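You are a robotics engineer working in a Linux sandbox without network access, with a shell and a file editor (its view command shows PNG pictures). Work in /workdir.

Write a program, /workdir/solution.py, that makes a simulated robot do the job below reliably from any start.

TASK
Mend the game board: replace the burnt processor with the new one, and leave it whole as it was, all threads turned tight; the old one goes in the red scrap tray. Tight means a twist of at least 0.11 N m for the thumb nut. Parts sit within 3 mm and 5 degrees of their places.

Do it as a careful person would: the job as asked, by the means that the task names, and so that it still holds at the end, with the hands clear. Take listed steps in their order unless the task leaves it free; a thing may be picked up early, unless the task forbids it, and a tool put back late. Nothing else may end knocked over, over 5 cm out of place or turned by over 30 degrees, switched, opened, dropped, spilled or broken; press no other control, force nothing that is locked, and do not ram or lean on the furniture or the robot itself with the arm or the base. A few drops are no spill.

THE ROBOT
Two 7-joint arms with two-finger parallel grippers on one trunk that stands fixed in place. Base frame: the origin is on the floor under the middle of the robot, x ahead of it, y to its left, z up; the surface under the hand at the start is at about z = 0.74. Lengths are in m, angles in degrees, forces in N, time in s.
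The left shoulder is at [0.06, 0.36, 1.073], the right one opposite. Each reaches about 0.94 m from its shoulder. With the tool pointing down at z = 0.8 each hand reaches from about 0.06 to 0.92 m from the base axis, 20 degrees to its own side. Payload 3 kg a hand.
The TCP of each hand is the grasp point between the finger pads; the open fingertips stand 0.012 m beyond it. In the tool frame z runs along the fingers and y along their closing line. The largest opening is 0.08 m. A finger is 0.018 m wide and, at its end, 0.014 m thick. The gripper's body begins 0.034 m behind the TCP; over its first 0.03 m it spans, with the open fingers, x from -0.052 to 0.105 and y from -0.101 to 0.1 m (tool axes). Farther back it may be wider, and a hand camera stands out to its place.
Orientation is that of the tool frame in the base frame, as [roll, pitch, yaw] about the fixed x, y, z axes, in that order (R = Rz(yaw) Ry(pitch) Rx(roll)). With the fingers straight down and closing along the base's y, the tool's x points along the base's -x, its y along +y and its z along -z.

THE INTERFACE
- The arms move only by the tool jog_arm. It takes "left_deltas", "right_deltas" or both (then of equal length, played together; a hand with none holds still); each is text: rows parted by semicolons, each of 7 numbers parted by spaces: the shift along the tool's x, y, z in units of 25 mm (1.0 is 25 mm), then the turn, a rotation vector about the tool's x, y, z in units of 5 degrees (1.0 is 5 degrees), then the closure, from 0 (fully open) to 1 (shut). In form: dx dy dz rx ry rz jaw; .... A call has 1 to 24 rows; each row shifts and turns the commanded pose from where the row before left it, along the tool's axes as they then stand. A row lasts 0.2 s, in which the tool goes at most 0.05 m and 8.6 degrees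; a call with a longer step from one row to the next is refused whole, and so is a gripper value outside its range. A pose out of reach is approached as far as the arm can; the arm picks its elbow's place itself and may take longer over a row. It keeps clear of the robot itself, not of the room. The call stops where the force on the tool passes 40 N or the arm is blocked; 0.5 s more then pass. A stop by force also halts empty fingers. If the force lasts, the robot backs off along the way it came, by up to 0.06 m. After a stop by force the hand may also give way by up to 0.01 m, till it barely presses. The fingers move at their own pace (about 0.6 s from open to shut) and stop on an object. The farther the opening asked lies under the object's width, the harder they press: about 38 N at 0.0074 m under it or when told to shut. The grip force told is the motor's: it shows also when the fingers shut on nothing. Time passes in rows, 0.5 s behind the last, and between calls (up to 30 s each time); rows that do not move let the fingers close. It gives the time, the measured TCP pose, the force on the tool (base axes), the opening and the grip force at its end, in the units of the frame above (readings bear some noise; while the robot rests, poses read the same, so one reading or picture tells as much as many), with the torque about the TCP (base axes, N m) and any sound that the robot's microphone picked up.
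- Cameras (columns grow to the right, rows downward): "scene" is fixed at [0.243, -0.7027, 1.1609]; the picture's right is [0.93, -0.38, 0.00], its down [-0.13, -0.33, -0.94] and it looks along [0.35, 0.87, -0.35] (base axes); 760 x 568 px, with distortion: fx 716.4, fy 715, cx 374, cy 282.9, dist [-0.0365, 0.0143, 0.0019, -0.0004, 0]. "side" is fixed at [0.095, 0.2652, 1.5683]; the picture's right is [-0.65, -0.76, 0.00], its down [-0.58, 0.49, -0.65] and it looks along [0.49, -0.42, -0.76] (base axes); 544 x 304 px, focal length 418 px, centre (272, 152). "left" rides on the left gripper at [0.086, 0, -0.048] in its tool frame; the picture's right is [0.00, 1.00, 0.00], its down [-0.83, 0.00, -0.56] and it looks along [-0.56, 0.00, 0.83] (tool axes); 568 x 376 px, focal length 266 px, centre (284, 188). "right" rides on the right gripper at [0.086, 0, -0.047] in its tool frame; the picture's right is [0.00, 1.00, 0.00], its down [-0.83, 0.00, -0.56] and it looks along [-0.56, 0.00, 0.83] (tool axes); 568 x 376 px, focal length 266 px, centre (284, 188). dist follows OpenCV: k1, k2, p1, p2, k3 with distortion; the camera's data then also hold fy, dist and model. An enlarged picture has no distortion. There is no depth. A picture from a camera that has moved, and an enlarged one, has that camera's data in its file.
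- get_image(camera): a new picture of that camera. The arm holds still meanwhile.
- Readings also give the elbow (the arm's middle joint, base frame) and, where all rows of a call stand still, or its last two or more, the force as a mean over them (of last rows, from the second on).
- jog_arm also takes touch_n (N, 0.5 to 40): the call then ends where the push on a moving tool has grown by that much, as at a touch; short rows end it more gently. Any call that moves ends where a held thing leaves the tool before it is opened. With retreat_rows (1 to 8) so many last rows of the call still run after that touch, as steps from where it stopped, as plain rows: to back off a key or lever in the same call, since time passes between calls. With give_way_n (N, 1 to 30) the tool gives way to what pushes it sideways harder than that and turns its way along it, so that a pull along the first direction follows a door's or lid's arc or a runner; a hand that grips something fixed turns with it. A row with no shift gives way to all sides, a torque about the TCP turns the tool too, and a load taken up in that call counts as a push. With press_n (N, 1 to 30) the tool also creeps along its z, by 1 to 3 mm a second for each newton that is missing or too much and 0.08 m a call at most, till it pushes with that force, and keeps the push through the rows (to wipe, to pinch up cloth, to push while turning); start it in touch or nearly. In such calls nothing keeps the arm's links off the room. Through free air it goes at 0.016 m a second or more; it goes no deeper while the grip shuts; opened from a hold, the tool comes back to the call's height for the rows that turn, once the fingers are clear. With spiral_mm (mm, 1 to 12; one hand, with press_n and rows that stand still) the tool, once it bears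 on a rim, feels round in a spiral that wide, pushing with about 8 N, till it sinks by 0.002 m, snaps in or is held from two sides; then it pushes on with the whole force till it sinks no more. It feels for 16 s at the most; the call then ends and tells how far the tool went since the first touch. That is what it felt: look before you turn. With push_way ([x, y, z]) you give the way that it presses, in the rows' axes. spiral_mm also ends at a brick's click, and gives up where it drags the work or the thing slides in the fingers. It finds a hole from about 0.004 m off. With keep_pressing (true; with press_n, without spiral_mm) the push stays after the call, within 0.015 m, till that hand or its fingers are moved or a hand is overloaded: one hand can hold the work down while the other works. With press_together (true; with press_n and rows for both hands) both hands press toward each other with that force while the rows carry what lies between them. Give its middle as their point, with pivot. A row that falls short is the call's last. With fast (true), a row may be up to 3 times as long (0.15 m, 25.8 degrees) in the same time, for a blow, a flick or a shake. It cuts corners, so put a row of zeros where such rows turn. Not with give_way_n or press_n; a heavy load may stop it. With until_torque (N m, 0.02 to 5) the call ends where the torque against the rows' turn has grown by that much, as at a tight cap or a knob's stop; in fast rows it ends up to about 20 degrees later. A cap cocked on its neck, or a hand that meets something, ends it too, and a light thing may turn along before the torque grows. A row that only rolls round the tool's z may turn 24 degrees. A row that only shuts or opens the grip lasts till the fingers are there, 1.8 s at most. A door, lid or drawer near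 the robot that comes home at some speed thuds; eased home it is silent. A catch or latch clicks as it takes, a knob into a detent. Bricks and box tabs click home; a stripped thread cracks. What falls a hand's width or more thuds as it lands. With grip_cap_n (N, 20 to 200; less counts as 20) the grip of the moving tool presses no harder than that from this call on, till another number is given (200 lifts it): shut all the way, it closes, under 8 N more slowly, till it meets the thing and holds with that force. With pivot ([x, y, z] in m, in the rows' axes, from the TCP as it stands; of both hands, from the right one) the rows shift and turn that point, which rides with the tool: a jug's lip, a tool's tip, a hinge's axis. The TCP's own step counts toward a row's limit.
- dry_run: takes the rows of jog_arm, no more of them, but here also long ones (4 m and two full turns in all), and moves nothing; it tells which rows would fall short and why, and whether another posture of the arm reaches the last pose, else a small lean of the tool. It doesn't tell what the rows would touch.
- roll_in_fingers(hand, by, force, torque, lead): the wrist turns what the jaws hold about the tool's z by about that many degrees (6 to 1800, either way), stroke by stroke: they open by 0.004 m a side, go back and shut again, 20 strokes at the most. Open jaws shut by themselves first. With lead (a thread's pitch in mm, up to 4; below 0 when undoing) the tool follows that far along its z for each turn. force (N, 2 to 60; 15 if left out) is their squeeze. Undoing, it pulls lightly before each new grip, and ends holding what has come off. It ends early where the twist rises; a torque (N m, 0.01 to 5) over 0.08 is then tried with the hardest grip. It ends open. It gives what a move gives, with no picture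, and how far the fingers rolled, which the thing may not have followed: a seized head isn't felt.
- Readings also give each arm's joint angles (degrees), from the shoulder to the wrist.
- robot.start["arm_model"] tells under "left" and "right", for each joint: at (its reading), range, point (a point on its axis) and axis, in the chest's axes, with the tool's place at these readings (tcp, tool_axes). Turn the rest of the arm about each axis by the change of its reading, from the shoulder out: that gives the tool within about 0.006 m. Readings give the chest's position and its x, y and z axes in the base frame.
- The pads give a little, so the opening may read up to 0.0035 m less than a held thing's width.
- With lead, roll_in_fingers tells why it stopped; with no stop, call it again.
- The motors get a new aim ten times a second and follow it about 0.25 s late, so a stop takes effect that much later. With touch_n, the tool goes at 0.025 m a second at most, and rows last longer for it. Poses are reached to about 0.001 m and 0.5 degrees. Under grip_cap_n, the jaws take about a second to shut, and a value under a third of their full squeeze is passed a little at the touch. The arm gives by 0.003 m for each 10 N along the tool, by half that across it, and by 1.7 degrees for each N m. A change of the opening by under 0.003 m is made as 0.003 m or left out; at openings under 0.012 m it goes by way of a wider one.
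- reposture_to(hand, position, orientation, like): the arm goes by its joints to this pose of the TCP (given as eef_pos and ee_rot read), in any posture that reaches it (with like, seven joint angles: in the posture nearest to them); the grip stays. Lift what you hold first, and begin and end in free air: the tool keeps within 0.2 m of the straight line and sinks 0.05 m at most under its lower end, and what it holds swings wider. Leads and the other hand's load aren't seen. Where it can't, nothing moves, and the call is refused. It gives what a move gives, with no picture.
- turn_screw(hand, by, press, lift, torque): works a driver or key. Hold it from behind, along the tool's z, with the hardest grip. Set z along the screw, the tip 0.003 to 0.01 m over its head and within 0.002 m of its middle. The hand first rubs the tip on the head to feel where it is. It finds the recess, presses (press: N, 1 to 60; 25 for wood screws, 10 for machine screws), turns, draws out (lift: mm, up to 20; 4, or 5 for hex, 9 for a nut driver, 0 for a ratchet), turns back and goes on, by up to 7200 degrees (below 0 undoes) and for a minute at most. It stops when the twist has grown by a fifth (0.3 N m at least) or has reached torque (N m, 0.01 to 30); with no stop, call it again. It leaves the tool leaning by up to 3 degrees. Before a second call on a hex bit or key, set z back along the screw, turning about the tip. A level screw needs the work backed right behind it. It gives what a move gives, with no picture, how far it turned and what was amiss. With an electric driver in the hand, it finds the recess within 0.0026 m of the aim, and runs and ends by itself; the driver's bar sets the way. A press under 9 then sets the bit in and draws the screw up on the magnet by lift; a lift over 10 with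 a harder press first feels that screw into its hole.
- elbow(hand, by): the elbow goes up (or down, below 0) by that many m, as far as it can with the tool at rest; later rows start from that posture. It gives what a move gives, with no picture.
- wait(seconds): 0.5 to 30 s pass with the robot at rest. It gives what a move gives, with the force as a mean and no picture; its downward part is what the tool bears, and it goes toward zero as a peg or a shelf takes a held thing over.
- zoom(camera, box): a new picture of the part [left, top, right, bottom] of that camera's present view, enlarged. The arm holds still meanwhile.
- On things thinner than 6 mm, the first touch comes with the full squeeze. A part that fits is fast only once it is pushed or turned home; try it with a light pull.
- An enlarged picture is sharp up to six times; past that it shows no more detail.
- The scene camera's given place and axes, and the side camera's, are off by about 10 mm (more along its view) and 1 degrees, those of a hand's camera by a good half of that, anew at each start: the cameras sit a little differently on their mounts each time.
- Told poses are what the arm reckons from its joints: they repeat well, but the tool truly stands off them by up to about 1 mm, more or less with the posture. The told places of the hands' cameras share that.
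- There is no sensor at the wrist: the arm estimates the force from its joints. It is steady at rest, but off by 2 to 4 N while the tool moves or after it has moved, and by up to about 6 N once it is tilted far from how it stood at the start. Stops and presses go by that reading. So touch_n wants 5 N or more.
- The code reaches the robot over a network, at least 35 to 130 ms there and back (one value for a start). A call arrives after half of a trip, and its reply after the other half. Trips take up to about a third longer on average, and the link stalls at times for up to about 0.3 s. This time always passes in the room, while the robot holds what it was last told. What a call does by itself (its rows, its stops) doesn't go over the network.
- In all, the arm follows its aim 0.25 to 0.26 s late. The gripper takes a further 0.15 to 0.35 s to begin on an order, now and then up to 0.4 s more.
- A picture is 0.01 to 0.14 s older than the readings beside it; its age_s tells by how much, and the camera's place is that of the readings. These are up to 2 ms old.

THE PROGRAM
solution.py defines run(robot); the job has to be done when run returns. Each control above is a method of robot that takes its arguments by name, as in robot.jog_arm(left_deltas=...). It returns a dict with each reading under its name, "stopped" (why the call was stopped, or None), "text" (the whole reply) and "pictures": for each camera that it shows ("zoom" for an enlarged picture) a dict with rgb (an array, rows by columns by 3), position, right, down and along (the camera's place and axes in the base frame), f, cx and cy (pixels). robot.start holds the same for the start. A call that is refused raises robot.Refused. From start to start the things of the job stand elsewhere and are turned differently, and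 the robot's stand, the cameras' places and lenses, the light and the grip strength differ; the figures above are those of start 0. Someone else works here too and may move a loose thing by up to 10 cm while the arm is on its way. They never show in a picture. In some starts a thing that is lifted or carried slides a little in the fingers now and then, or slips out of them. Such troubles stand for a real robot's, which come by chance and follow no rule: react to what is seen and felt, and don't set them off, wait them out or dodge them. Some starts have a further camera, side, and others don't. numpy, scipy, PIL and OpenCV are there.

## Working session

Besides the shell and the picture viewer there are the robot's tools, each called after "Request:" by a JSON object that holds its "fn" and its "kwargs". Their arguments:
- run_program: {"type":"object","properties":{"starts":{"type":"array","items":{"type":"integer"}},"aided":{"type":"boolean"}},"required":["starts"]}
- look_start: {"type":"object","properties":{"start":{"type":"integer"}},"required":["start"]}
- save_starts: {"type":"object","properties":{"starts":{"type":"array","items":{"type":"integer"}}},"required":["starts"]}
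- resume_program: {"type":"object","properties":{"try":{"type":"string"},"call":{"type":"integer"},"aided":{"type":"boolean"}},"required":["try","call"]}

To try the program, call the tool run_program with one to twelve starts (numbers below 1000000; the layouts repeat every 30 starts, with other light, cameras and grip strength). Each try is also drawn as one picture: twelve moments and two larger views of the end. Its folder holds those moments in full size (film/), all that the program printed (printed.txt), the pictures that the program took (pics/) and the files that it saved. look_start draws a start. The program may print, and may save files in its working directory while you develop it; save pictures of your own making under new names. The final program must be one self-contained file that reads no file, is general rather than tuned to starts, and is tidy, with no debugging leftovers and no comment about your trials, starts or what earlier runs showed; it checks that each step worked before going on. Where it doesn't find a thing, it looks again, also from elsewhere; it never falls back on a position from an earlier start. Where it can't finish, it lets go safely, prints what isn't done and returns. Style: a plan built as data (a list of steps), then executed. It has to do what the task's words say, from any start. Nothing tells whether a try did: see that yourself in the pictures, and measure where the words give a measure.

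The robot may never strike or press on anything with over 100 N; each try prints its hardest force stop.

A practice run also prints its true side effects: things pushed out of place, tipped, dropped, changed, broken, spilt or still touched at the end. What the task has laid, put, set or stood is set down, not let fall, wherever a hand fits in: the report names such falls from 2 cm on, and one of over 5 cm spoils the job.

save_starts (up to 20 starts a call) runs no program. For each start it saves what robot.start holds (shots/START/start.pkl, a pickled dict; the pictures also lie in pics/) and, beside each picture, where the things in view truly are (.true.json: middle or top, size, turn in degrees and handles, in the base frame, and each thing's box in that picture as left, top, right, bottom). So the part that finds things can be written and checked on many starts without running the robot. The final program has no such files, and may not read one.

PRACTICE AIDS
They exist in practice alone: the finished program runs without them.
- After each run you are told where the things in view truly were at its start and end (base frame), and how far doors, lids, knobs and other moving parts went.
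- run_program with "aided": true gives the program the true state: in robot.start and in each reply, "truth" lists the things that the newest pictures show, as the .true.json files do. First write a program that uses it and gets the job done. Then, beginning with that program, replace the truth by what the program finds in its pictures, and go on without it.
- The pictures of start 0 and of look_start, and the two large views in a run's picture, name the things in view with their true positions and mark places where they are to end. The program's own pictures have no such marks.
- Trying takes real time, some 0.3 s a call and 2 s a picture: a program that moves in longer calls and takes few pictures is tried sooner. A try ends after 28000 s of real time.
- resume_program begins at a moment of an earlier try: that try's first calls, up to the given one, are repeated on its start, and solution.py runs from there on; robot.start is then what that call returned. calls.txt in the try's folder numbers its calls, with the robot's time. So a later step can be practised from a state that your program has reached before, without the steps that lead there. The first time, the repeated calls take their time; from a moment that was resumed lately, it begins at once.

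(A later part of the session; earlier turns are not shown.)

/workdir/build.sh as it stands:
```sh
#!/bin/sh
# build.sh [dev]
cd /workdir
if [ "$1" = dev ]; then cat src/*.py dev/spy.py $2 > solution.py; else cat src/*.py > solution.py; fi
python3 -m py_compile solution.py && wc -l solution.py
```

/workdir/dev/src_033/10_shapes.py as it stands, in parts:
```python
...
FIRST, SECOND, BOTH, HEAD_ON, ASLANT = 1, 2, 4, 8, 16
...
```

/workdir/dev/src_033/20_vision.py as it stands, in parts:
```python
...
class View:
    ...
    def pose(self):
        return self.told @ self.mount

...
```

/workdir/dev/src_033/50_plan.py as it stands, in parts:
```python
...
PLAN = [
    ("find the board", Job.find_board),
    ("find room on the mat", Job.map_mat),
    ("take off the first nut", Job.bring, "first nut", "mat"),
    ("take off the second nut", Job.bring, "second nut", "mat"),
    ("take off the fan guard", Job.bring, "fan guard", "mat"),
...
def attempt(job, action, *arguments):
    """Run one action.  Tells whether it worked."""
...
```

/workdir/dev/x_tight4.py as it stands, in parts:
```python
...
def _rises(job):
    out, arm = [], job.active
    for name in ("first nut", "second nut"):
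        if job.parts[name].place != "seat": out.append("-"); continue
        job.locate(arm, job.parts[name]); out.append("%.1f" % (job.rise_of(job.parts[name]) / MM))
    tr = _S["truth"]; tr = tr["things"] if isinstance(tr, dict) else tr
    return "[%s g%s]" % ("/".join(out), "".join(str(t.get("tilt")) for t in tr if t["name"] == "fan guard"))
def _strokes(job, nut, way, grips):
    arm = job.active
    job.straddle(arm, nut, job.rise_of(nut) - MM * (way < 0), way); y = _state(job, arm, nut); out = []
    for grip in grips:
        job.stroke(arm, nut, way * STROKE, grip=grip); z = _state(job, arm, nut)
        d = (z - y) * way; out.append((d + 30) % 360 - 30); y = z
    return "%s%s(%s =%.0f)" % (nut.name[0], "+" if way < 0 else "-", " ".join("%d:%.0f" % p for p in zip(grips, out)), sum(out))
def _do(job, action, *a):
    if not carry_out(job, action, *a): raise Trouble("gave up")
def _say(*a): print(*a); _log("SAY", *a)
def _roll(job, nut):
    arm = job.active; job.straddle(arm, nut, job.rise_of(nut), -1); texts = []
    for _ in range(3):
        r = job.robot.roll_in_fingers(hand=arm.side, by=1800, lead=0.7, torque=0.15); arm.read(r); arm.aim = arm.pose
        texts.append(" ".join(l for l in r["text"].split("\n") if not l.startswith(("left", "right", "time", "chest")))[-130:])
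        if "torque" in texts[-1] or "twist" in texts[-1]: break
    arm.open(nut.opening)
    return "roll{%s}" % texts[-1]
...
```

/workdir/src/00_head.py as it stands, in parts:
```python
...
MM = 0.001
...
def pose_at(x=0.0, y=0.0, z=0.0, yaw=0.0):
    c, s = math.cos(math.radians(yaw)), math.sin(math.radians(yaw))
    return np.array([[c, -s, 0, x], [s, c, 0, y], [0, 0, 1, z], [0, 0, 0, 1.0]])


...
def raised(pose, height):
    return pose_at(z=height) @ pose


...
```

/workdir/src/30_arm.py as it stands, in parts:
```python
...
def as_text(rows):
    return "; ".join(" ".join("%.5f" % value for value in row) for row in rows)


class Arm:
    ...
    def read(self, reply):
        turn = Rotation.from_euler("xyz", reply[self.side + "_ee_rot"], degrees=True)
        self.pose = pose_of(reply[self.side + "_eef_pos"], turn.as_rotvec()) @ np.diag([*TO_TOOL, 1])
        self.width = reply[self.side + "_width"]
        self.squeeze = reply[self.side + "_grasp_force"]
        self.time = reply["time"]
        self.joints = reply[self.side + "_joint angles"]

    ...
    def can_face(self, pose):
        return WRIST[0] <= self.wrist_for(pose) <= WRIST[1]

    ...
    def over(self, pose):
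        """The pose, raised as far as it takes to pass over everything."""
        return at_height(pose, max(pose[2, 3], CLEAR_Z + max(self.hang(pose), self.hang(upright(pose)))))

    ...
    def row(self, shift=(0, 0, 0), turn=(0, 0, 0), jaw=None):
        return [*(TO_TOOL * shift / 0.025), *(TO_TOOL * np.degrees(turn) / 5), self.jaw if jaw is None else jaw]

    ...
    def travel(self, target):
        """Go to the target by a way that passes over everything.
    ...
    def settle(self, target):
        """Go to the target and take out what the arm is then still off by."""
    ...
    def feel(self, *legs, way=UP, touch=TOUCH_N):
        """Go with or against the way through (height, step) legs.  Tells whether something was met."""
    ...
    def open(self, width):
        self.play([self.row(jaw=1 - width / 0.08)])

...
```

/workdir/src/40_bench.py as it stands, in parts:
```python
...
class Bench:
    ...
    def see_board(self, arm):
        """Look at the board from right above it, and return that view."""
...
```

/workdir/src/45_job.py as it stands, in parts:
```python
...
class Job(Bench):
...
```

Request:
{"fn": "run_program", "kwargs": {"starts": [244,246,259,112,118], "aided": true}}

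```text
start 244: the program ran to its end; ended at 477 s after 282 calls; force stops 0; side effects: none; picture: runs/036_start244/film.png
truly, at the start (base frame, m): game board middle [0.556, 0.015, 0.776], turned -124.0 degrees; heat sink middle [0.567, 0.032, 0.775], turned -124.0 degrees; cooling fan middle [0.567, 0.032, 0.792], turned -124.0 degrees; fan guard middle [0.567, 0.032, 0.803], turned -124.0 degrees; new processor middle [0.598, -0.192, 0.756], turned -90.0 degrees; thumb nut middle [0.562, 0.06, 0.811], turned -124.0 degrees; thumb nut middle [0.572, 0.004, 0.811], turned -124.0 degrees; burnt processor middle [0.567, 0.032, 0.761], turned -124.0 degrees; game scrap top [0.605, 0.272, 0.744], turned -118.0 degrees; pink spares tray middle [0.598, -0.192, 0.755], turned -90.0 degrees; red scrap tray middle [0.605, 0.272, 0.755], turned -118.0 degrees; orange t-shirt middle [0.648, -0.48, 0.77], its own corners (two of the hem, then the upper outer ends) [[0.571, -0.46, 0.742], [0.638, -0.509, 0.745], [0.636, -0.566, 0.741], [0.593, -0.391, 0.741]], the middle of its top edge [0.746, -0.505, 0.749], 18% lying open; yellow cloth middle [0.64, 0.536, 0.756], its own corners [[0.615, 0.605, 0.741], [0.564, 0.522, 0.741], [0.694, 0.417, 0.741], [0.734, 0.595, 0.741]], 34% lying open
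truly, at the end (base frame, m): game board middle [0.557, 0.017, 0.776], turned -125.0 degrees; heat sink middle [0.569, 0.033, 0.775], turned -125.0 degrees; cooling fan middle [0.569, 0.033, 0.792], turned -125.0 degrees; fan guard middle [0.569, 0.034, 0.803], turned -125.0 degrees; new processor middle [0.598, -0.192, 0.756], turned -90.0 degrees; thumb nut middle [0.564, 0.061, 0.811], turned 53.0 degrees; thumb nut middle [0.574, 0.005, 0.811], turned -125.0 degrees; burnt processor middle [0.569, 0.033, 0.761], turned -125.0 degrees; game scrap top [0.605, 0.272, 0.744], turned -118.0 degrees; orange t-shirt middle [0.648, -0.48, 0.77], its own corners (two of the hem, then the upper outer ends) [[0.571, -0.46, 0.742], [0.638, -0.509, 0.745], [0.636, -0.566, 0.741], [0.593, -0.391, 0.741]], the middle of its top edge [0.746, -0.505, 0.749], 18% lying open; yellow cloth middle [0.64, 0.536, 0.756], its own corners [[0.615, 0.605, 0.741], [0.564, 0.522, 0.741], [0.694, 0.417, 0.741], [0.734, 0.595, 0.741]], 34% lying open; teal handheld middle [0.57, 0.71, 0.749], turned 0.0 degrees; red scrap tray middle [0.605, 0.272, 0.755], turned -118.0 degrees; brown mailer right inner wall middle [0.426, 0.769, 0.741], turned to 0.0 degrees (shut 90.0, open 0.0); brown mailer right wall top middle [0.426, 0.802, 0.741], turned to 0.0 degrees (shut 90.0, open 0.0); pink spares tray middle [0.598, -0.192, 0.755], turned -90.0 degrees
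truly, parts that move: brown mailer right inner wall turns from 90 (shut) to 0 (open) degrees: 0 at the start, 0 to 0 on the way, 0 at the end; brown mailer right wall top turns from 90 (shut) to 0 (open) degrees: 0 at the start, 0 to 0 on the way, 0 at the end
A [-0.4/-0.1 g0]
f-(28:264 28:263 =527) [0.7/-0.1 g0] f+(20:262 20:247 20:18 28:0 36:0 =527) [-0.4/-0.1 g0]
f-(28:232 28:270 28:270 28:267 28:266 =1305) [2.1/-0.1 g0] f+(20:256 20:269 20:268 20:272 20:240 20:0 28:0 36:0 =1305) [-0.4/-0.1 g0]
off and on [1.2/-0.2 g0] f+(20:270 20:271 20:270 20:62 28:0 36:1 =874) [-0.4/-0.2 g0]
The board is mended.
sim time 477, calls 282

start 246: the program ran to its end; ended at 766 s after 310 calls; force stops 0; side effects: none; picture: runs/036_start246/film.png
truly, at the start (base frame, m): game board middle [0.634, 0.035, 0.776], turned -98.0 degrees; heat sink middle [0.636, 0.055, 0.775], turned -98.0 degrees; cooling fan middle [0.636, 0.055, 0.792], turned -98.0 degrees; fan guard middle [0.636, 0.055, 0.803], turned -98.0 degrees; new processor middle [0.602, -0.282, 0.756], turned -95.0 degrees; thumb nut middle [0.619, 0.077, 0.811], turned -98.0 degrees; thumb nut middle [0.653, 0.032, 0.811], turned -98.0 degrees; game scrap top [0.612, 0.268, 0.744], turned -102.0 degrees; pink spares tray middle [0.602, -0.282, 0.755], turned -95.0 degrees; red scrap tray middle [0.612, 0.268, 0.755], turned -102.0 degrees; game board leaflet middle [0.892, -0.012, 0.873], turned -76.0 degrees; yellow cloth middle [0.639, 0.487, 0.756], its own corners [[0.615, 0.555, 0.741], [0.564, 0.472, 0.741], [0.694, 0.367, 0.741], [0.734, 0.545, 0.741]], 34% lying open; orange t-shirt middle [0.649, -0.53, 0.77], its own corners (two of the hem, then the upper outer ends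) [[0.571, -0.509, 0.742], [0.638, -0.559, 0.745], [0.636, -0.615, 0.741], [0.593, -0.441, 0.741]], the middle of its top edge [0.746, -0.555, 0.749], 18% lying open
truly, at the end (base frame, m): game board middle [0.633, 0.034, 0.776], turned -98.0 degrees; heat sink middle [0.635, 0.054, 0.775], turned -99.0 degrees; cooling fan middle [0.635, 0.055, 0.792], turned -99.0 degrees; fan guard middle [0.634, 0.053, 0.803], turned -98.0 degrees; new processor middle [0.602, -0.282, 0.756], turned -95.0 degrees; thumb nut middle [0.618, 0.077, 0.811], turned -138.0 degrees; thumb nut middle [0.652, 0.032, 0.811], turned -21.0 degrees; game scrap top [0.612, 0.268, 0.744], turned -102.0 degrees; orange t-shirt middle [0.649, -0.53, 0.77], its own corners (two of the hem, then the upper outer ends) [[0.571, -0.509, 0.742], [0.638, -0.559, 0.745], [0.636, -0.615, 0.741], [0.593, -0.441, 0.741]], the middle of its top edge [0.746, -0.555, 0.749], 18% lying open; yellow cloth middle [0.639, 0.487, 0.756], its own corners [[0.615, 0.555, 0.741], [0.564, 0.472, 0.741], [0.694, 0.367, 0.741], [0.734, 0.545, 0.741]], 34% lying open; teal handheld middle [0.57, 0.66, 0.749], turned 0.0 degrees; pink spares tray middle [0.602, -0.282, 0.755], turned -95.0 degrees; red scrap tray middle [0.612, 0.268, 0.755], turned -102.0 degrees; brown mailer right inner wall middle [0.426, 0.72, 0.741], turned to 0.0 degrees (shut 90.0, open 0.0); brown mailer right wall top middle [0.426, 0.752, 0.741], turned to 0.0 degrees (shut 90.0, open 0.0); brown mailer right back ear middle [0.51, 0.793, 0.741], turned to 0.0 degrees (shut 90.0, open 0.0)
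truly, parts that move: brown mailer right inner wall turns from 90 (shut) to 0 (open) degrees: 0 at the start, 0 to 0 on the way, 0 at the end; brown mailer right wall top turns from 90 (shut) to 0 (open) degrees: 0 at the start, 0 to 0 on the way, 0 at the end; brown mailer right back ear turns from 90 (shut) to 0 (open) degrees: 0 at the start, 0 to 0 on the way, 0 at the end
B [-0.1/0.1 g0]
  trouble: the first nut slipped out of the hand
[3.7/- g0] roll{fingers rolled: 763.0 strokes: 7 stopped: the twist at the wrist rose to the torque asked for} [-0.0/- g0]
[-0.1/4.2 g0] roll{fingers rolled: 223.0 strokes: 4 stopped: the twist at the wrist rose to the torque asked for} [0.0/0.0 g0]
f+(20:0 20:1 28:0 36:0 =1) s+(20:0 20:0 28:0 36:0 =0) [0.2/-0.1 g0]
The board is mended.
sim time 766, calls 310

start 259: the program ran to its end; ended at 768 s after 293 calls; force stops 0; side effects: none; picture: runs/036_start259/film.png
truly, at the start (base frame, m): game board middle [0.661, -0.08, 0.776], turned -68.0 degrees; heat sink middle [0.654, -0.061, 0.775], turned -68.0 degrees; cooling fan middle [0.653, -0.061, 0.792], turned -68.0 degrees; fan guard middle [0.653, -0.061, 0.803], turned -68.0 degrees; new processor middle [0.744, -0.309, 0.756], turned -84.0 degrees; thumb nut middle [0.628, -0.05, 0.811], turned -68.0 degrees; thumb nut middle [0.68, -0.073, 0.811], turned -68.0 degrees; burnt processor middle [0.654, -0.061, 0.761], turned -68.0 degrees; game scrap top [0.771, 0.215, 0.744], turned -81.0 degrees; pink spares tray middle [0.744, -0.309, 0.755], turned -84.0 degrees; red scrap tray middle [0.771, 0.215, 0.755], turned -81.0 degrees
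truly, at the end (base frame, m): game board middle [0.66, -0.079, 0.776], turned -69.0 degrees; heat sink middle [0.653, -0.06, 0.775], turned -69.0 degrees; cooling fan middle [0.653, -0.06, 0.792], turned -69.0 degrees; fan guard middle [0.653, -0.06, 0.803], turned -69.0 degrees; new processor middle [0.744, -0.309, 0.756], turned -84.0 degrees; thumb nut middle [0.627, -0.049, 0.811], turned 76.0 degrees; thumb nut middle [0.679, -0.072, 0.811], turned -166.0 degrees; burnt processor middle [0.653, -0.06, 0.761], turned -69.0 degrees; game scrap top [0.771, 0.215, 0.744], turned -81.0 degrees; teal handheld middle [0.72, 0.61, 0.749], turned 0.0 degrees; orange t-shirt middle [0.799, -0.58, 0.77], its own corners (two of the hem, then the upper outer ends) [[0.721, -0.559, 0.742], [0.788, -0.609, 0.745], [0.786, -0.665, 0.741], [0.743, -0.491, 0.741]], the middle of its top edge [0.896, -0.605, 0.749], 18% lying open; yellow cloth middle [0.789, 0.437, 0.756], its own corners [[0.765, 0.505, 0.741], [0.714, 0.422, 0.741], [0.844, 0.317, 0.741], [0.884, 0.495, 0.741]], 34% lying open; pink spares tray middle [0.744, -0.309, 0.755], turned -84.0 degrees; red scrap tray middle [0.771, 0.215, 0.755], turned -81.0 degrees
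truly, parts that move: brown mailer right inner wall turns from 90 (shut) to 0 (open) degrees: 0 at the start, 0 to 0 on the way, 0 at the end
b [0.3/0.1 g0]
[4.5/- g0] roll{fingers rolled: 34.0 strokes: 2 stopped: the twist at the wrist rose to the torque asked for} [0.4/- g0]
[0.3/4.3 g0] roll{fingers rolled: 62.0 strokes: 2 stopped: the twist at the wrist rose to the torque asked for} [0.4/0.1 g0]
f+(20:0 20:0 28:0 36:0 =0) s+(20:0 20:0 28:0 36:0 =0) [0.3/0.1 g0]
The board is mended.
sim time 768, calls 293

start 112: the program ran to its end; ended at 713 s after 422 calls; force stops 0; side effects: none; picture: runs/036_start112/film.png
truly, at the start (base frame, m): game board middle [0.588, -0.091, 0.776], turned -101.0 degrees; heat sink middle [0.592, -0.071, 0.775], turned -101.0 degrees; cooling fan middle [0.592, -0.071, 0.792], turned -101.0 degrees; fan guard middle [0.592, -0.071, 0.803], turned -101.0 degrees; new processor middle [0.604, -0.29, 0.756], turned -87.0 degrees; thumb nut middle [0.577, -0.048, 0.811], turned -101.0 degrees; thumb nut middle [0.608, -0.095, 0.811], turned -101.0 degrees; burnt processor middle [0.592, -0.071, 0.761], turned -101.0 degrees; game scrap top [0.594, 0.192, 0.744], turned -74.0 degrees; pink spares tray middle [0.604, -0.29, 0.755], turned -87.0 degrees; red scrap tray middle [0.594, 0.192, 0.755], turned -74.0 degrees; orange t-shirt middle [0.649, -0.58, 0.77], its own corners (two of the hem, then the upper outer ends) [[0.571, -0.559, 0.742], [0.638, -0.609, 0.745], [0.636, -0.665, 0.741], [0.593, -0.491, 0.741]], the middle of its top edge [0.746, -0.605, 0.749], 18% lying open; large orange button middle [0.898, -0.35, 1.309], turned -90.0 degrees; large green button middle [0.898, -0.294, 1.309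], turned -90.0 degrees; yellow cloth middle [0.639, 0.437, 0.756], its own corners [[0.615, 0.505, 0.741], [0.564, 0.422, 0.741], [0.694, 0.317, 0.741], [0.734, 0.495, 0.741]], 34% lying open; game board leaflet middle [0.868, -0.164, 0.873], turned -82.0 degrees
truly, at the end (base frame, m): game board middle [0.589, -0.09, 0.776], turned -105.0 degrees; heat sink middle [0.594, -0.071, 0.775], turned -104.0 degrees; cooling fan middle [0.594, -0.07, 0.792], turned -104.0 degrees; fan guard middle [0.594, -0.07, 0.803], turned -104.0 degrees; new processor middle [0.604, -0.29, 0.756], turned -87.0 degrees; thumb nut middle [0.58, -0.046, 0.811], turned 76.0 degrees; thumb nut middle [0.608, -0.095, 0.811], turned -30.0 degrees; burnt processor middle [0.594, -0.07, 0.761], turned -104.0 degrees; game scrap top [0.594, 0.192, 0.744], turned -74.0 degrees; orange t-shirt middle [0.649, -0.58, 0.77], its own corners (two of the hem, then the upper outer ends) [[0.571, -0.559, 0.742], [0.638, -0.609, 0.745], [0.636, -0.665, 0.741], [0.593, -0.491, 0.741]], the middle of its top edge [0.746, -0.605, 0.749], 18% lying open; yellow cloth middle [0.639, 0.437, 0.756], its own corners [[0.615, 0.505, 0.741], [0.564, 0.422, 0.741], [0.694, 0.317, 0.741], [0.734, 0.495, 0.741]], 34% lying open; teal handheld middle [0.57, 0.61, 0.749], turned 0.0 degrees; pink spares tray middle [0.604, -0.29, 0.755], turned -87.0 degrees; brown mailer right lid wing middle [0.597, 0.754, 0.741], turned to 0.0 degrees (shut 90.0, open 0.0); red scrap tray middle [0.594, 0.192, 0.755], turned -74.0 degrees; brown mailer tuck flap middle [0.677, 0.86, 0.741], turned to -0.0 degrees (shut 90.0, open 0.0)
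truly, parts that move: brown mailer right inner wall turns from 90 (shut) to 0 (open) degrees: 0 at the start, 0 to 0 on the way, 0 at the end; brown mailer right back ear turns from 90 (shut) to 0 (open) degrees: 0 at the start, 0 to 0 on the way, 0 at the end; brown mailer right lid wing turns from 90 (shut) to 0 (open) degrees: 0 at the start, 0 to 0 on the way, 0 at the end; brown mailer right wall top turns from 90 (shut) to 0 (open) degrees: 0 at the start, 0 to 0 on the way, 0 at the end; brown mailer right outer wall turns from 90 (shut) to 0 (open) degrees: -0 at the start, -0 to -0 on the way, -0 at the end; brown mailer tuck flap turns from 90 (shut) to 0 (open) degrees: -0 at the start, -0 to -0 on the way, -0 at the end
C [0.5/0.2 g0]
  trouble: the grip missed the second nut
[0.6/0.7 g0]
f+(20:0 =0) s+(20:243 =243) [0.6/0.2 g0]
f+(20:-1 =-1) s+(20:3 =3) [0.7/0.2 g0]
f+(20:1 =1) s+(20:0 =0) [0.6/0.2 g0]
f+(20:0 =0) s+(20:0 =0) [0.7/0.2 g0]
f+(20:0 20:1 28:0 36:-1 =0) s+(20:1 20:0 28:0 36:0 =1) [0.7/0.2 g0]
The board is mended.
sim time 713, calls 422

start 118: the program ran to its end; ended at 426 s after 222 calls; force stops 0; side effects: none; picture: runs/036_start118/film.png
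truly, at the start (base frame, m): game board middle [0.618, 0.107, 0.776], turned -73.0 degrees; heat sink middle [0.612, 0.126, 0.775], turned -73.0 degrees; cooling fan middle [0.612, 0.126, 0.792], turned -73.0 degrees; fan guard middle [0.612, 0.127, 0.803], turned -73.0 degrees; new processor middle [0.606, -0.267, 0.756], turned -114.0 degrees; thumb nut middle [0.587, 0.14, 0.811], turned -73.0 degrees; thumb nut middle [0.637, 0.113, 0.811], turned -73.0 degrees; burnt processor middle [0.612, 0.126, 0.761], turned -73.0 degrees; game scrap top [0.591, 0.356, 0.744], turned -85.0 degrees; red scrap tray middle [0.591, 0.356, 0.755], turned -85.0 degrees; pink spares tray middle [0.606, -0.267, 0.755], turned -114.0 degrees; yellow cloth middle [0.639, 0.537, 0.756], its own corners [[0.615, 0.605, 0.741], [0.564, 0.522, 0.741], [0.694, 0.417, 0.741], [0.734, 0.595, 0.741]], 34% lying open; game board leaflet middle [0.89, -0.077, 0.873], turned -104.0 degrees; orange t-shirt middle [0.649, -0.48, 0.77], its own corners (two of the hem, then the upper outer ends) [[0.571, -0.459, 0.742], [0.638, -0.509, 0.745], [0.636, -0.565, 0.741], [0.593, -0.391, 0.741]], the middle of its top edge [0.746, -0.505, 0.749], 18% lying open
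truly, at the end (base frame, m): game board middle [0.618, 0.11, 0.776], turned -75.0 degrees; heat sink middle [0.612, 0.129, 0.775], turned -74.0 degrees; cooling fan middle [0.612, 0.129, 0.792], turned -74.0 degrees; fan guard middle [0.612, 0.129, 0.803], turned -74.0 degrees; new processor middle [0.606, -0.267, 0.756], turned -114.0 degrees; thumb nut middle [0.588, 0.143, 0.811], turned -75.0 degrees; thumb nut middle [0.451, 0.116, 0.745], turned -143.0 degrees; burnt processor middle [0.612, 0.129, 0.761], turned -74.0 degrees; game scrap top [0.591, 0.356, 0.744], turned -85.0 degrees; orange t-shirt middle [0.649, -0.48, 0.77], its own corners (two of the hem, then the upper outer ends) [[0.571, -0.459, 0.742], [0.638, -0.509, 0.745], [0.636, -0.565, 0.741], [0.593, -0.391, 0.741]], the middle of its top edge [0.746, -0.505, 0.749], 18% lying open; yellow cloth middle [0.639, 0.537, 0.756], its own corners [[0.615, 0.605, 0.741], [0.564, 0.522, 0.741], [0.694, 0.417, 0.741], [0.734, 0.595, 0.741]], 34% lying open; red scrap tray middle [0.591, 0.356, 0.755], turned -85.0 degrees; pink spares tray middle [0.606, -0.267, 0.755], turned -114.0 degrees
D [0.0/-0.1 g0]
f-(28:233 28:271 28:269 28:270 =1043) s-(28:234 28:269 28:270 28:270 =1043) [2.0/2.0 g0] f+(20:262 20:269 20:269 20:243 20:0 28:0 36:0 =1043) [0.0/1.9 g0] s+(20:262 20:269 20:270 20:243 20:0 28:0 36:0 =1044) [-0.0/-0.1 g0]
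second off f-(28:236 28:268 =504) [0.9/- g0] f+(20:261 20:243 20:0 28:0 36:0 =504) [0.0/- g0]
The board is mended.
sim time 426, calls 222
```

```bash
cd /workdir
grep -h -i "sound\|heard\|click" runs/03[3567]*/log.txt | sed 's/^ *[0-9.]* *[0-9]* *//' | cut -c1-150 | sort | uniq -c | sort -rn | head
python3 - <<'EOF'
s=open('/workdir/dev/x_tight4.py').read()
s=s[:s.index('def _roll(')]
s+='''def _press(job, top, force):
    arm = job.active; job.see_board(arm)
    place = raised(job.board, top + 12 * MM); place = place if arm.can_face(place) else place @ pose_at(yaw=180)
    arm.jaw = 1.0; arm.travel(raised(place, 6 * MM)); arm.settle(raised(place, 4 * MM)); out = []
    for n in (5, force, 5):
        r = job.robot.jog_arm(**{arm.side + "_deltas": as_text([arm.row()] * 12)}, press_n=n); arm.read(r); arm.aim = arm.pose
        out.append("%dN z%.1f F%.0f%s" % (n, (arm.pose[2, 3] - place[2, 3]) / MM, r[arm.side + "_ft_force"][2], " SOUND" if "sound" in r["text"].lower() else ""))
    arm.feel((arm.over(arm.pose)[2, 3], 4 * MM), touch=30); arm.open(0.04)
    return "press(%s)" % ", ".join(out)
def _exp(job):
    kind = min({1: (0.567, 0.032), 2: (0.636, 0.055), 3: (0.654, -0.061), 4: (0.592, -0.071), 5: (0.612, 0.126), 6: (0.512, 0.066)}.items(), key=lambda kv: math.dist(kv[1], job.board[:2, 3]))[0]
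    f, s = job.parts["first nut"], job.parts["second nut"]; ramp = (20, 20, 20, 20, 28, 36)
    _say("E", kind, _rises(job))
    off = ["fan guard", "fan", "heat sink", "burnt processor"][:kind]
    for name in ["first nut", "second nut"] + off: _do(job, Job.bring, name, "scrap" if kind > 4 and "burnt" in name else "mat")
    for name in off[::-1]:
        _do(job, Job.bring, "new processor" if kind > 4 and "burnt" in name else name, "seat")
        if kind == 5 and "burnt" in name: _say("cpu", _press(job, 25 * MM, 30))
    if kind == 6: _say("guard", _press(job, 66 * MM, 30))
    _do(job, Job.run_down, "first nut", 1.4 * MM); _do(job, Job.run_down, "second nut", 1.4 * MM)
    _say(_rises(job), _strokes(job, s, -1, ramp), _rises(job), _strokes(job, f, -1, ramp), _rises(job))
PLAN[2:] = [("exp", lambda job: attempt(job, _exp)), PLAN[-1]]
'''
open('/workdir/dev/x_tight5.py','w').write(s)
EOF
./build.sh dev dev/x_tight5.py
```

```text
1902 solution.py
```

Request:
{"fn": "run_program", "kwargs": {"starts": [244,246,259,112,118,190], "aided": true}}

```text
start 244: the program ran to its end; ended at 555 s after 330 calls; force stops 0; side effects: none; picture: runs/037_start244/film.png
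truly, at the start (base frame, m): game board middle [0.556, 0.015, 0.776], turned -124.0 degrees; heat sink middle [0.567, 0.032, 0.775], turned -124.0 degrees; cooling fan middle [0.567, 0.032, 0.792], turned -124.0 degrees; fan guard middle [0.567, 0.032, 0.803], turned -124.0 degrees; new processor middle [0.598, -0.192, 0.756], turned -90.0 degrees; thumb nut middle [0.562, 0.06, 0.811], turned -124.0 degrees; thumb nut middle [0.572, 0.004, 0.811], turned -124.0 degrees; burnt processor middle [0.567, 0.032, 0.761], turned -124.0 degrees; game scrap top [0.605, 0.272, 0.744], turned -118.0 degrees; pink spares tray middle [0.598, -0.192, 0.755], turned -90.0 degrees; red scrap tray middle [0.605, 0.272, 0.755], turned -118.0 degrees; orange t-shirt middle [0.648, -0.48, 0.77], its own corners (two of the hem, then the upper outer ends) [[0.571, -0.46, 0.742], [0.638, -0.509, 0.745], [0.636, -0.566, 0.741], [0.593, -0.391, 0.741]], the middle of its top edge [0.746, -0.505, 0.749], 18% lying open; yellow cloth middle [0.64, 0.536, 0.756], its own corners [[0.615, 0.605, 0.741], [0.564, 0.522, 0.741], [0.694, 0.417, 0.741], [0.734, 0.595, 0.741]], 34% lying open
truly, at the end (base frame, m): game board middle [0.556, 0.015, 0.776], turned -125.0 degrees; heat sink middle [0.567, 0.031, 0.775], turned -125.0 degrees; cooling fan middle [0.567, 0.031, 0.792], turned -124.0 degrees; fan guard middle [0.567, 0.031, 0.803], turned -124.0 degrees; new processor middle [0.598, -0.192, 0.756], turned -90.0 degrees; thumb nut middle [0.562, 0.059, 0.811], turned 142.0 degrees; thumb nut middle [0.572, 0.003, 0.811], turned 120.0 degrees; burnt processor middle [0.567, 0.031, 0.761], turned -125.0 degrees; game scrap top [0.605, 0.272, 0.744], turned -118.0 degrees; orange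 t-shirt middle [0.648, -0.48, 0.77], its own corners (two of the hem, then the upper outer ends) [[0.571, -0.46, 0.742], [0.638, -0.509, 0.745], [0.636, -0.566, 0.741], [0.593, -0.391, 0.741]], the middle of its top edge [0.746, -0.505, 0.749], 18% lying open; yellow cloth middle [0.64, 0.536, 0.756], its own corners [[0.615, 0.605, 0.741], [0.564, 0.522, 0.741], [0.694, 0.417, 0.741], [0.734, 0.595, 0.741]], 34% lying open; teal handheld middle [0.57, 0.71, 0.749], turned 0.0 degrees; red scrap tray middle [0.605, 0.272, 0.755], turned -118.0 degrees; brown mailer right inner wall middle [0.426, 0.769, 0.741], turned to 0.0 degrees (shut 90.0, open 0.0); brown mailer right wall top middle [0.426, 0.802, 0.741], turned to 0.0 degrees (shut 90.0, open 0.0); pink spares tray middle [0.598, -0.192, 0.755], turned -90.0 degrees
truly, parts that move: brown mailer right inner wall turns from 90 (shut) to 0 (open) degrees: 0 at the start, 0 to 0 on the way, 0 at the end; brown mailer right wall top turns from 90 (shut) to 0 (open) degrees: 0 at the start, 0 to 0 on the way, 0 at the end
E 1 [-0.1/-0.1 g0]
[1.5/1.6 g0] s+(20:267 20:271 20:270 20:83 28:-1 36:0 =890) [1.6/-0.1 g0] f+(20:270 20:269 20:271 20:64 28:0 36:0 =874) [-0.1/-0.1 g0]
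The board is mended.
sim time 556, calls 330

start 246: the program ran to its end; ended at 667 s after 396 calls; force stops 0; side effects: none; picture: runs/037_start246/film.png
truly, at the start (base frame, m): game board middle [0.634, 0.035, 0.776], turned -98.0 degrees; heat sink middle [0.636, 0.055, 0.775], turned -98.0 degrees; cooling fan middle [0.636, 0.055, 0.792], turned -98.0 degrees; fan guard middle [0.636, 0.055, 0.803], turned -98.0 degrees; new processor middle [0.602, -0.282, 0.756], turned -95.0 degrees; thumb nut middle [0.619, 0.077, 0.811], turned -98.0 degrees; thumb nut middle [0.653, 0.032, 0.811], turned -98.0 degrees; game scrap top [0.612, 0.268, 0.744], turned -102.0 degrees; pink spares tray middle [0.602, -0.282, 0.755], turned -95.0 degrees; red scrap tray middle [0.612, 0.268, 0.755], turned -102.0 degrees; game board leaflet middle [0.892, -0.012, 0.873], turned -76.0 degrees; yellow cloth middle [0.639, 0.487, 0.756], its own corners [[0.615, 0.555, 0.741], [0.564, 0.472, 0.741], [0.694, 0.367, 0.741], [0.734, 0.545, 0.741]], 34% lying open; orange t-shirt middle [0.649, -0.53, 0.77], its own corners (two of the hem, then the upper outer ends) [[0.571, -0.509, 0.742], [0.638, -0.559, 0.745], [0.636, -0.615, 0.741], [0.593, -0.441, 0.741]], the middle of its top edge [0.746, -0.555, 0.749], 18% lying open
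truly, at the end (base frame, m): game board middle [0.633, 0.034, 0.776], turned -98.0 degrees; heat sink middle [0.637, 0.054, 0.775], turned -98.0 degrees; cooling fan middle [0.636, 0.054, 0.792], turned -98.0 degrees; fan guard middle [0.637, 0.054, 0.803], turned -98.0 degrees; new processor middle [0.602, -0.282, 0.756], turned -95.0 degrees; thumb nut middle [0.619, 0.077, 0.811], turned -142.0 degrees; thumb nut middle [0.653, 0.032, 0.811], turned -158.0 degrees; game scrap top [0.612, 0.268, 0.744], turned -102.0 degrees; orange t-shirt middle [0.649, -0.53, 0.77], its own corners (two of the hem, then the upper outer ends) [[0.571, -0.509, 0.742], [0.638, -0.559, 0.745], [0.636, -0.615, 0.741], [0.593, -0.441, 0.741]], the middle of its top edge [0.746, -0.555, 0.749], 18% lying open; yellow cloth middle [0.639, 0.487, 0.756], its own corners [[0.615, 0.555, 0.741], [0.564, 0.472, 0.741], [0.694, 0.367, 0.741], [0.734, 0.545, 0.741]], 34% lying open; teal handheld middle [0.57, 0.66, 0.749], turned 0.0 degrees; pink spares tray middle [0.602, -0.282, 0.755], turned -95.0 degrees; red scrap tray middle [0.612, 0.268, 0.755], turned -102.0 degrees; brown mailer right inner wall middle [0.426, 0.72, 0.741], turned to 0.0 degrees (shut 90.0, open 0.0); brown mailer right wall top middle [0.426, 0.752, 0.741], turned to 0.0 degrees (shut 90.0, open 0.0); brown mailer right back ear middle [0.51, 0.793, 0.741], turned to 0.0 degrees (shut 90.0, open 0.0)
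truly, parts that move: brown mailer right inner wall turns from 90 (shut) to 0 (open) degrees: 0 at the start, 0 to 0 on the way, 0 at the end; brown mailer right wall top turns from 90 (shut) to 0 (open) degrees: 0 at the start, 0 to 0 on the way, 0 at the end; brown mailer right back ear turns from 90 (shut) to 0 (open) degrees: 0 at the start, 0 to 0 on the way, 0 at the end
E 2 [0.1/0.1 g0]
[1.7/1.7 g0] s+(20:267 20:273 20:270 20:51 28:0 36:0 =861) [1.8/0.0 g0] f+(20:269 20:270 20:270 20:82 28:0 36:0 =891) [0.0/0.0 g0]
The board is mended.
sim time 667, calls 396

start 259: the program ran to its end; ended at 774 s after 476 calls; force stops 0; side effects: none; picture: runs/037_start259/film.png
truly, at the start (base frame, m): game board middle [0.661, -0.08, 0.776], turned -68.0 degrees; heat sink middle [0.654, -0.061, 0.775], turned -68.0 degrees; cooling fan middle [0.653, -0.061, 0.792], turned -68.0 degrees; fan guard middle [0.653, -0.061, 0.803], turned -68.0 degrees; new processor middle [0.744, -0.309, 0.756], turned -84.0 degrees; thumb nut middle [0.628, -0.05, 0.811], turned -68.0 degrees; thumb nut middle [0.68, -0.073, 0.811], turned -68.0 degrees; burnt processor middle [0.654, -0.061, 0.761], turned -68.0 degrees; game scrap top [0.771, 0.215, 0.744], turned -81.0 degrees; pink spares tray middle [0.744, -0.309, 0.755], turned -84.0 degrees; red scrap tray middle [0.771, 0.215, 0.755], turned -81.0 degrees
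truly, at the end (base frame, m): game board middle [0.659, -0.079, 0.776], turned -69.0 degrees; heat sink middle [0.652, -0.061, 0.775], turned -69.0 degrees; cooling fan middle [0.652, -0.061, 0.792], turned -69.0 degrees; fan guard middle [0.652, -0.061, 0.803], turned -69.0 degrees; new processor middle [0.744, -0.309, 0.756], turned -84.0 degrees; thumb nut middle [0.626, -0.049, 0.811], turned -116.0 degrees; thumb nut middle [0.678, -0.072, 0.811], turned 60.0 degrees; burnt processor middle [0.653, -0.061, 0.761], turned -69.0 degrees; game scrap top [0.771, 0.215, 0.744], turned -81.0 degrees; teal handheld middle [0.72, 0.61, 0.749], turned 0.0 degrees; orange t-shirt middle [0.799, -0.58, 0.77], its own corners (two of the hem, then the upper outer ends) [[0.721, -0.559, 0.742], [0.788, -0.609, 0.745], [0.786, -0.665, 0.741], [0.743, -0.491, 0.741]], the middle of its top edge [0.896, -0.605, 0.749], 18% lying open; yellow cloth middle [0.789, 0.437, 0.756], its own corners [[0.765, 0.505, 0.741], [0.714, 0.422, 0.741], [0.844, 0.317, 0.741], [0.884, 0.495, 0.741]], 34% lying open; pink spares tray middle [0.744, -0.309, 0.755], turned -84.0 degrees; red scrap tray middle [0.771, 0.215, 0.755], turned -81.0 degrees
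truly, parts that move: brown mailer right inner wall turns from 90 (shut) to 0 (open) degrees: 0 at the start, 0 to 0 on the way, 0 at the end
E 3 [0.2/0.1 g0]
[1.1/1.0 g0] s+(20:270 20:231 20:0 20:0 28:0 36:0 =501) [1.1/0.0 g0] f+(20:270 20:230 20:-1 20:0 28:0 36:0 =499) [0.0/-0.0 g0]
The board is mended.
sim time 774, calls 476

start 112: the program ran to its end; ended at 806 s after 498 calls; force stops 0; side effects: none; picture: runs/037_start112/film.png
truly, at the start (base frame, m): game board middle [0.588, -0.091, 0.776], turned -101.0 degrees; heat sink middle [0.592, -0.071, 0.775], turned -101.0 degrees; cooling fan middle [0.592, -0.071, 0.792], turned -101.0 degrees; fan guard middle [0.592, -0.071, 0.803], turned -101.0 degrees; new processor middle [0.604, -0.29, 0.756], turned -87.0 degrees; thumb nut middle [0.577, -0.048, 0.811], turned -101.0 degrees; thumb nut middle [0.608, -0.095, 0.811], turned -101.0 degrees; burnt processor middle [0.592, -0.071, 0.761], turned -101.0 degrees; game scrap top [0.594, 0.192, 0.744], turned -74.0 degrees; pink spares tray middle [0.604, -0.29, 0.755], turned -87.0 degrees; red scrap tray middle [0.594, 0.192, 0.755], turned -74.0 degrees; orange t-shirt middle [0.649, -0.58, 0.77], its own corners (two of the hem, then the upper outer ends) [[0.571, -0.559, 0.742], [0.638, -0.609, 0.745], [0.636, -0.665, 0.741], [0.593, -0.491, 0.741]], the middle of its top edge [0.746, -0.605, 0.749], 18% lying open; large orange button middle [0.898, -0.35, 1.309], turned -90.0 degrees; large green button middle [0.898, -0.294, 1.309], turned -90.0 degrees; yellow cloth middle [0.639, 0.437, 0.756], its own corners [[0.615, 0.505, 0.741], [0.564, 0.422, 0.741], [0.694, 0.317, 0.741], [0.734, 0.495, 0.741]], 34%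 lying open; game board leaflet middle [0.868, -0.164, 0.873], turned -82.0 degrees
truly, at the end (base frame, m): game board middle [0.588, -0.091, 0.776], turned -103.0 degrees; heat sink middle [0.592, -0.072, 0.775], turned -103.0 degrees; cooling fan middle [0.593, -0.072, 0.792], turned -103.0 degrees; fan guard middle [0.592, -0.072, 0.803], turned -103.0 degrees; new processor middle [0.604, -0.29, 0.756], turned -87.0 degrees; thumb nut middle [0.577, -0.048, 0.811], turned 77.0 degrees; thumb nut middle [0.607, -0.096, 0.811], turned 140.0 degrees; burnt processor middle [0.592, -0.072, 0.761], turned -103.0 degrees; game scrap top [0.594, 0.192, 0.744], turned -74.0 degrees; orange t-shirt middle [0.649, -0.58, 0.77], its own corners (two of the hem, then the upper outer ends) [[0.571, -0.559, 0.742], [0.638, -0.609, 0.745], [0.636, -0.665, 0.741], [0.593, -0.491, 0.741]], the middle of its top edge [0.746, -0.605, 0.749], 18% lying open; yellow cloth middle [0.639, 0.437, 0.756], its own corners [[0.615, 0.505, 0.741], [0.564, 0.422, 0.741], [0.694, 0.317, 0.741], [0.734, 0.495, 0.741]], 34% lying open; teal handheld middle [0.57, 0.61, 0.749], turned 0.0 degrees; pink spares tray middle [0.604, -0.29, 0.755], turned -87.0 degrees; brown mailer right lid wing middle [0.597, 0.754, 0.741], turned to 0.0 degrees (shut 90.0, open 0.0); red scrap tray middle [0.594, 0.192, 0.755], turned -74.0 degrees; brown mailer lid middle [0.596, 0.86, 0.741], turned to -0.0 degrees (shut 90.0, open 0.0)
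truly, parts that move: brown mailer right inner wall turns from 90 (shut) to 0 (open) degrees: 0 at the start, 0 to 0 on the way, 0 at the end; brown mailer right back ear turns from 90 (shut) to 0 (open) degrees: 0 at the start, 0 to 0 on the way, 0 at the end; brown mailer right lid wing turns from 90 (shut) to 0 (open) degrees: 0 at the start, 0 to 0 on the way, 0 at the end; brown mailer right wall top turns from 90 (shut) to 0 (open) degrees: 0 at the start, 0 to 0 on the way, 0 at the end; brown mailer right outer wall turns from 90 (shut) to 0 (open) degrees: -0 at the start, -0 to -0 on the way, -0 at the end; brown mailer lid turns from 90 (shut) to 0 (open) degrees: -0 at the start, -0 to -0 on the way, -0 at the end
E 4 [0.4/0.2 g0]
[1.4/1.2 g0] s+(20:267 20:243 20:0 20:0 28:0 36:1 =511) [1.4/0.2 g0] f+(20:249 20:262 20:0 20:0 28:0 36:0 =511) [0.5/0.2 g0]
The board is mended.
sim time 806, calls 498

start 118: the program ran to its end; ended at 873 s after 548 calls; force stops 0; side effects: none; picture: runs/037_start118/film.png
truly, at the start (base frame, m): game board middle [0.618, 0.107, 0.776], turned -73.0 degrees; heat sink middle [0.612, 0.126, 0.775], turned -73.0 degrees; cooling fan middle [0.612, 0.126, 0.792], turned -73.0 degrees; fan guard middle [0.612, 0.127, 0.803], turned -73.0 degrees; new processor middle [0.606, -0.267, 0.756], turned -114.0 degrees; thumb nut middle [0.587, 0.14, 0.811], turned -73.0 degrees; thumb nut middle [0.637, 0.113, 0.811], turned -73.0 degrees; burnt processor middle [0.612, 0.126, 0.761], turned -73.0 degrees; game scrap top [0.591, 0.356, 0.744], turned -85.0 degrees; red scrap tray middle [0.591, 0.356, 0.755], turned -85.0 degrees; pink spares tray middle [0.606, -0.267, 0.755], turned -114.0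 degrees; yellow cloth middle [0.639, 0.537, 0.756], its own corners [[0.615, 0.605, 0.741], [0.564, 0.522, 0.741], [0.694, 0.417, 0.741], [0.734, 0.595, 0.741]], 34% lying open; game board leaflet middle [0.89, -0.077, 0.873], turned -104.0 degrees; orange t-shirt middle [0.649, -0.48, 0.77], its own corners (two of the hem, then the upper outer ends) [[0.571, -0.459, 0.742], [0.638, -0.509, 0.745], [0.636, -0.565, 0.741], [0.593, -0.391, 0.741]], the middle of its top edge [0.746, -0.505, 0.749], 18% lying open
truly, at the end (base frame, m): game board middle [0.616, 0.108, 0.776], turned -73.0 degrees; heat sink middle [0.61, 0.127, 0.775], turned -73.0 degrees; cooling fan middle [0.611, 0.127, 0.792], turned -73.0 degrees; fan guard middle [0.61, 0.127, 0.802], turned -73.0 degrees; new processor middle [0.61, 0.127, 0.761], turned -74.0 degrees; thumb nut middle [0.585, 0.141, 0.811], turned -6.0 degrees; thumb nut middle [0.635, 0.114, 0.811], turned 4.0 degrees; burnt processor middle [0.591, 0.357, 0.748], turned -84.0 degrees; game scrap top [0.591, 0.356, 0.744], turned -85.0 degrees; orange t-shirt middle [0.649, -0.48, 0.77], its own corners (two of the hem, then the upper outer ends) [[0.571, -0.459, 0.742], [0.638, -0.509, 0.745], [0.636, -0.565, 0.741], [0.593, -0.391, 0.741]], the middle of its top edge [0.746, -0.505, 0.749], 18% lying open; yellow cloth middle [0.639, 0.537, 0.756], its own corners [[0.615, 0.605, 0.741], [0.564, 0.522, 0.741], [0.694, 0.417, 0.741], [0.734, 0.595, 0.741]], 34% lying open; red scrap tray middle [0.591, 0.356, 0.755], turned -85.0 degrees; pink spares tray middle [0.606, -0.267, 0.755], turned -114.0 degrees
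truly, parts that move: brown mailer right inner wall turns from 90 (shut) to 0 (open) degrees: 0 at the start, 0 to 0 on the way, 0 at the end; brown mailer right wall top turns from 90 (shut) to 0 (open) degrees: 0 at the start, 0 to 0 on the way, 0 at the end; brown mailer right outer wall turns from 90 (shut) to 0 (open) degrees: -0 at the start, -0 to -0 on the way, -0 at the end
E 5 [-0.1/-0.1 g0]
cpu press(5N z-0.1 F5, 30N z-0.2 F30, 5N z-0.1 F6)
  trouble: the grip missed the heat sink
[1.7/1.6 g0] s+(20:270 20:270 20:270 20:248 28:32 36:17 =1107) [1.6/-0.4 g2] f+(20:270 20:262 20:229 20:89 28:0 36:1 =851) [-0.2/-0.4 g0]
The board is mended.
sim time 873, calls 548

start 190: the program ran to its end; ended at 917 s after 577 calls; force stops 0; side effects: none; picture: runs/037_start190/film.png
truly, at the start (base frame, m): game board middle [0.496, 0.055, 0.776], turned -144.0 degrees; heat sink middle [0.512, 0.066, 0.775], turned -144.0 degrees; cooling fan middle [0.512, 0.067, 0.792], turned -144.0 degrees; fan guard middle [0.513, 0.067, 0.803], turned -144.0 degrees; new processor middle [0.605, -0.261, 0.756], turned -77.0 degrees; thumb nut middle [0.517, 0.094, 0.811], turned -144.0 degrees; thumb nut middle [0.508, 0.038, 0.811], turned -144.0 degrees; burnt processor middle [0.512, 0.066, 0.761], turned -144.0 degrees; game scrap top [0.601, 0.296, 0.744], turned -89.0 degrees; pink spares tray middle [0.605, -0.261, 0.755], turned -77.0 degrees; red scrap tray middle [0.601, 0.296, 0.755], turned -89.0 degrees; orange t-shirt middle [0.649, -0.48, 0.77], its own corners (two of the hem, then the upper outer ends) [[0.571, -0.459, 0.742], [0.638, -0.509, 0.745], [0.636, -0.565, 0.741], [0.593, -0.391, 0.741]], the middle of its top edge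 [0.746, -0.505, 0.749], 18% lying open; game board leaflet middle [0.875, 0.019, 0.873], turned -99.0 degrees
truly, at the end (base frame, m): game board middle [0.495, 0.056, 0.776], turned -145.0 degrees; heat sink middle [0.512, 0.067, 0.775], turned -145.0 degrees; cooling fan middle [0.512, 0.068, 0.792], turned -145.0 degrees; fan guard middle [0.512, 0.068, 0.802], turned -145.0 degrees; new processor middle [0.511, 0.068, 0.761], turned -145.0 degrees; thumb nut middle [0.516, 0.095, 0.811], turned -140.0 degrees; thumb nut middle [0.507, 0.04, 0.811], turned 23.0 degrees; burnt processor middle [0.603, 0.297, 0.748], turned -91.0 degrees; game scrap top [0.601, 0.296, 0.744], turned -89.0 degrees; orange t-shirt middle [0.649, -0.48, 0.77], its own corners (two of the hem, then the upper outer ends) [[0.571, -0.459, 0.742], [0.638, -0.509, 0.745], [0.636, -0.565, 0.741], [0.593, -0.391, 0.741]], the middle of its top edge [0.746, -0.505, 0.749], 18% lying open; yellow cloth middle [0.639, 0.537, 0.756], its own corners [[0.615, 0.605, 0.741], [0.564, 0.522, 0.741], [0.694, 0.417, 0.741], [0.734, 0.595, 0.741]], 34% lying open; teal handheld middle [0.57, 0.71, 0.749], turned 0.0 degrees; red scrap tray middle [0.601, 0.296, 0.755], turned -89.0 degrees; pink spares tray middle [0.605, -0.261, 0.755], turned -77.0 degrees; brown mailer right lid wing middle [0.597, 0.854, 0.741], turned to 0.0 degrees (shut 90.0, open 0.0)
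truly, parts that move: brown mailer right back ear turns from 90 (shut) to 0 (open) degrees: 0 at the start, 0 to 0 on the way, 0 at the end; brown mailer right lid wing turns from 90 (shut) to 0 (open) degrees: 0 at the start, 0 to 0 on the way, 0 at the end
E 6 [0.2/0.1 g0]
guard press(5N z-0.7 F5, 30N z-1.5 F30, 5N z-0.7 F5)
[1.3/1.8 g0] s+(20:270 20:268 20:272 20:261 28:25 36:24 =1120) [1.3/-0.3 g2] f+(20:263 20:229 20:79 20:0 28:-1 36:1 =571) [0.3/-0.2 g0]
The board is mended.
sim time 917, calls 577
```

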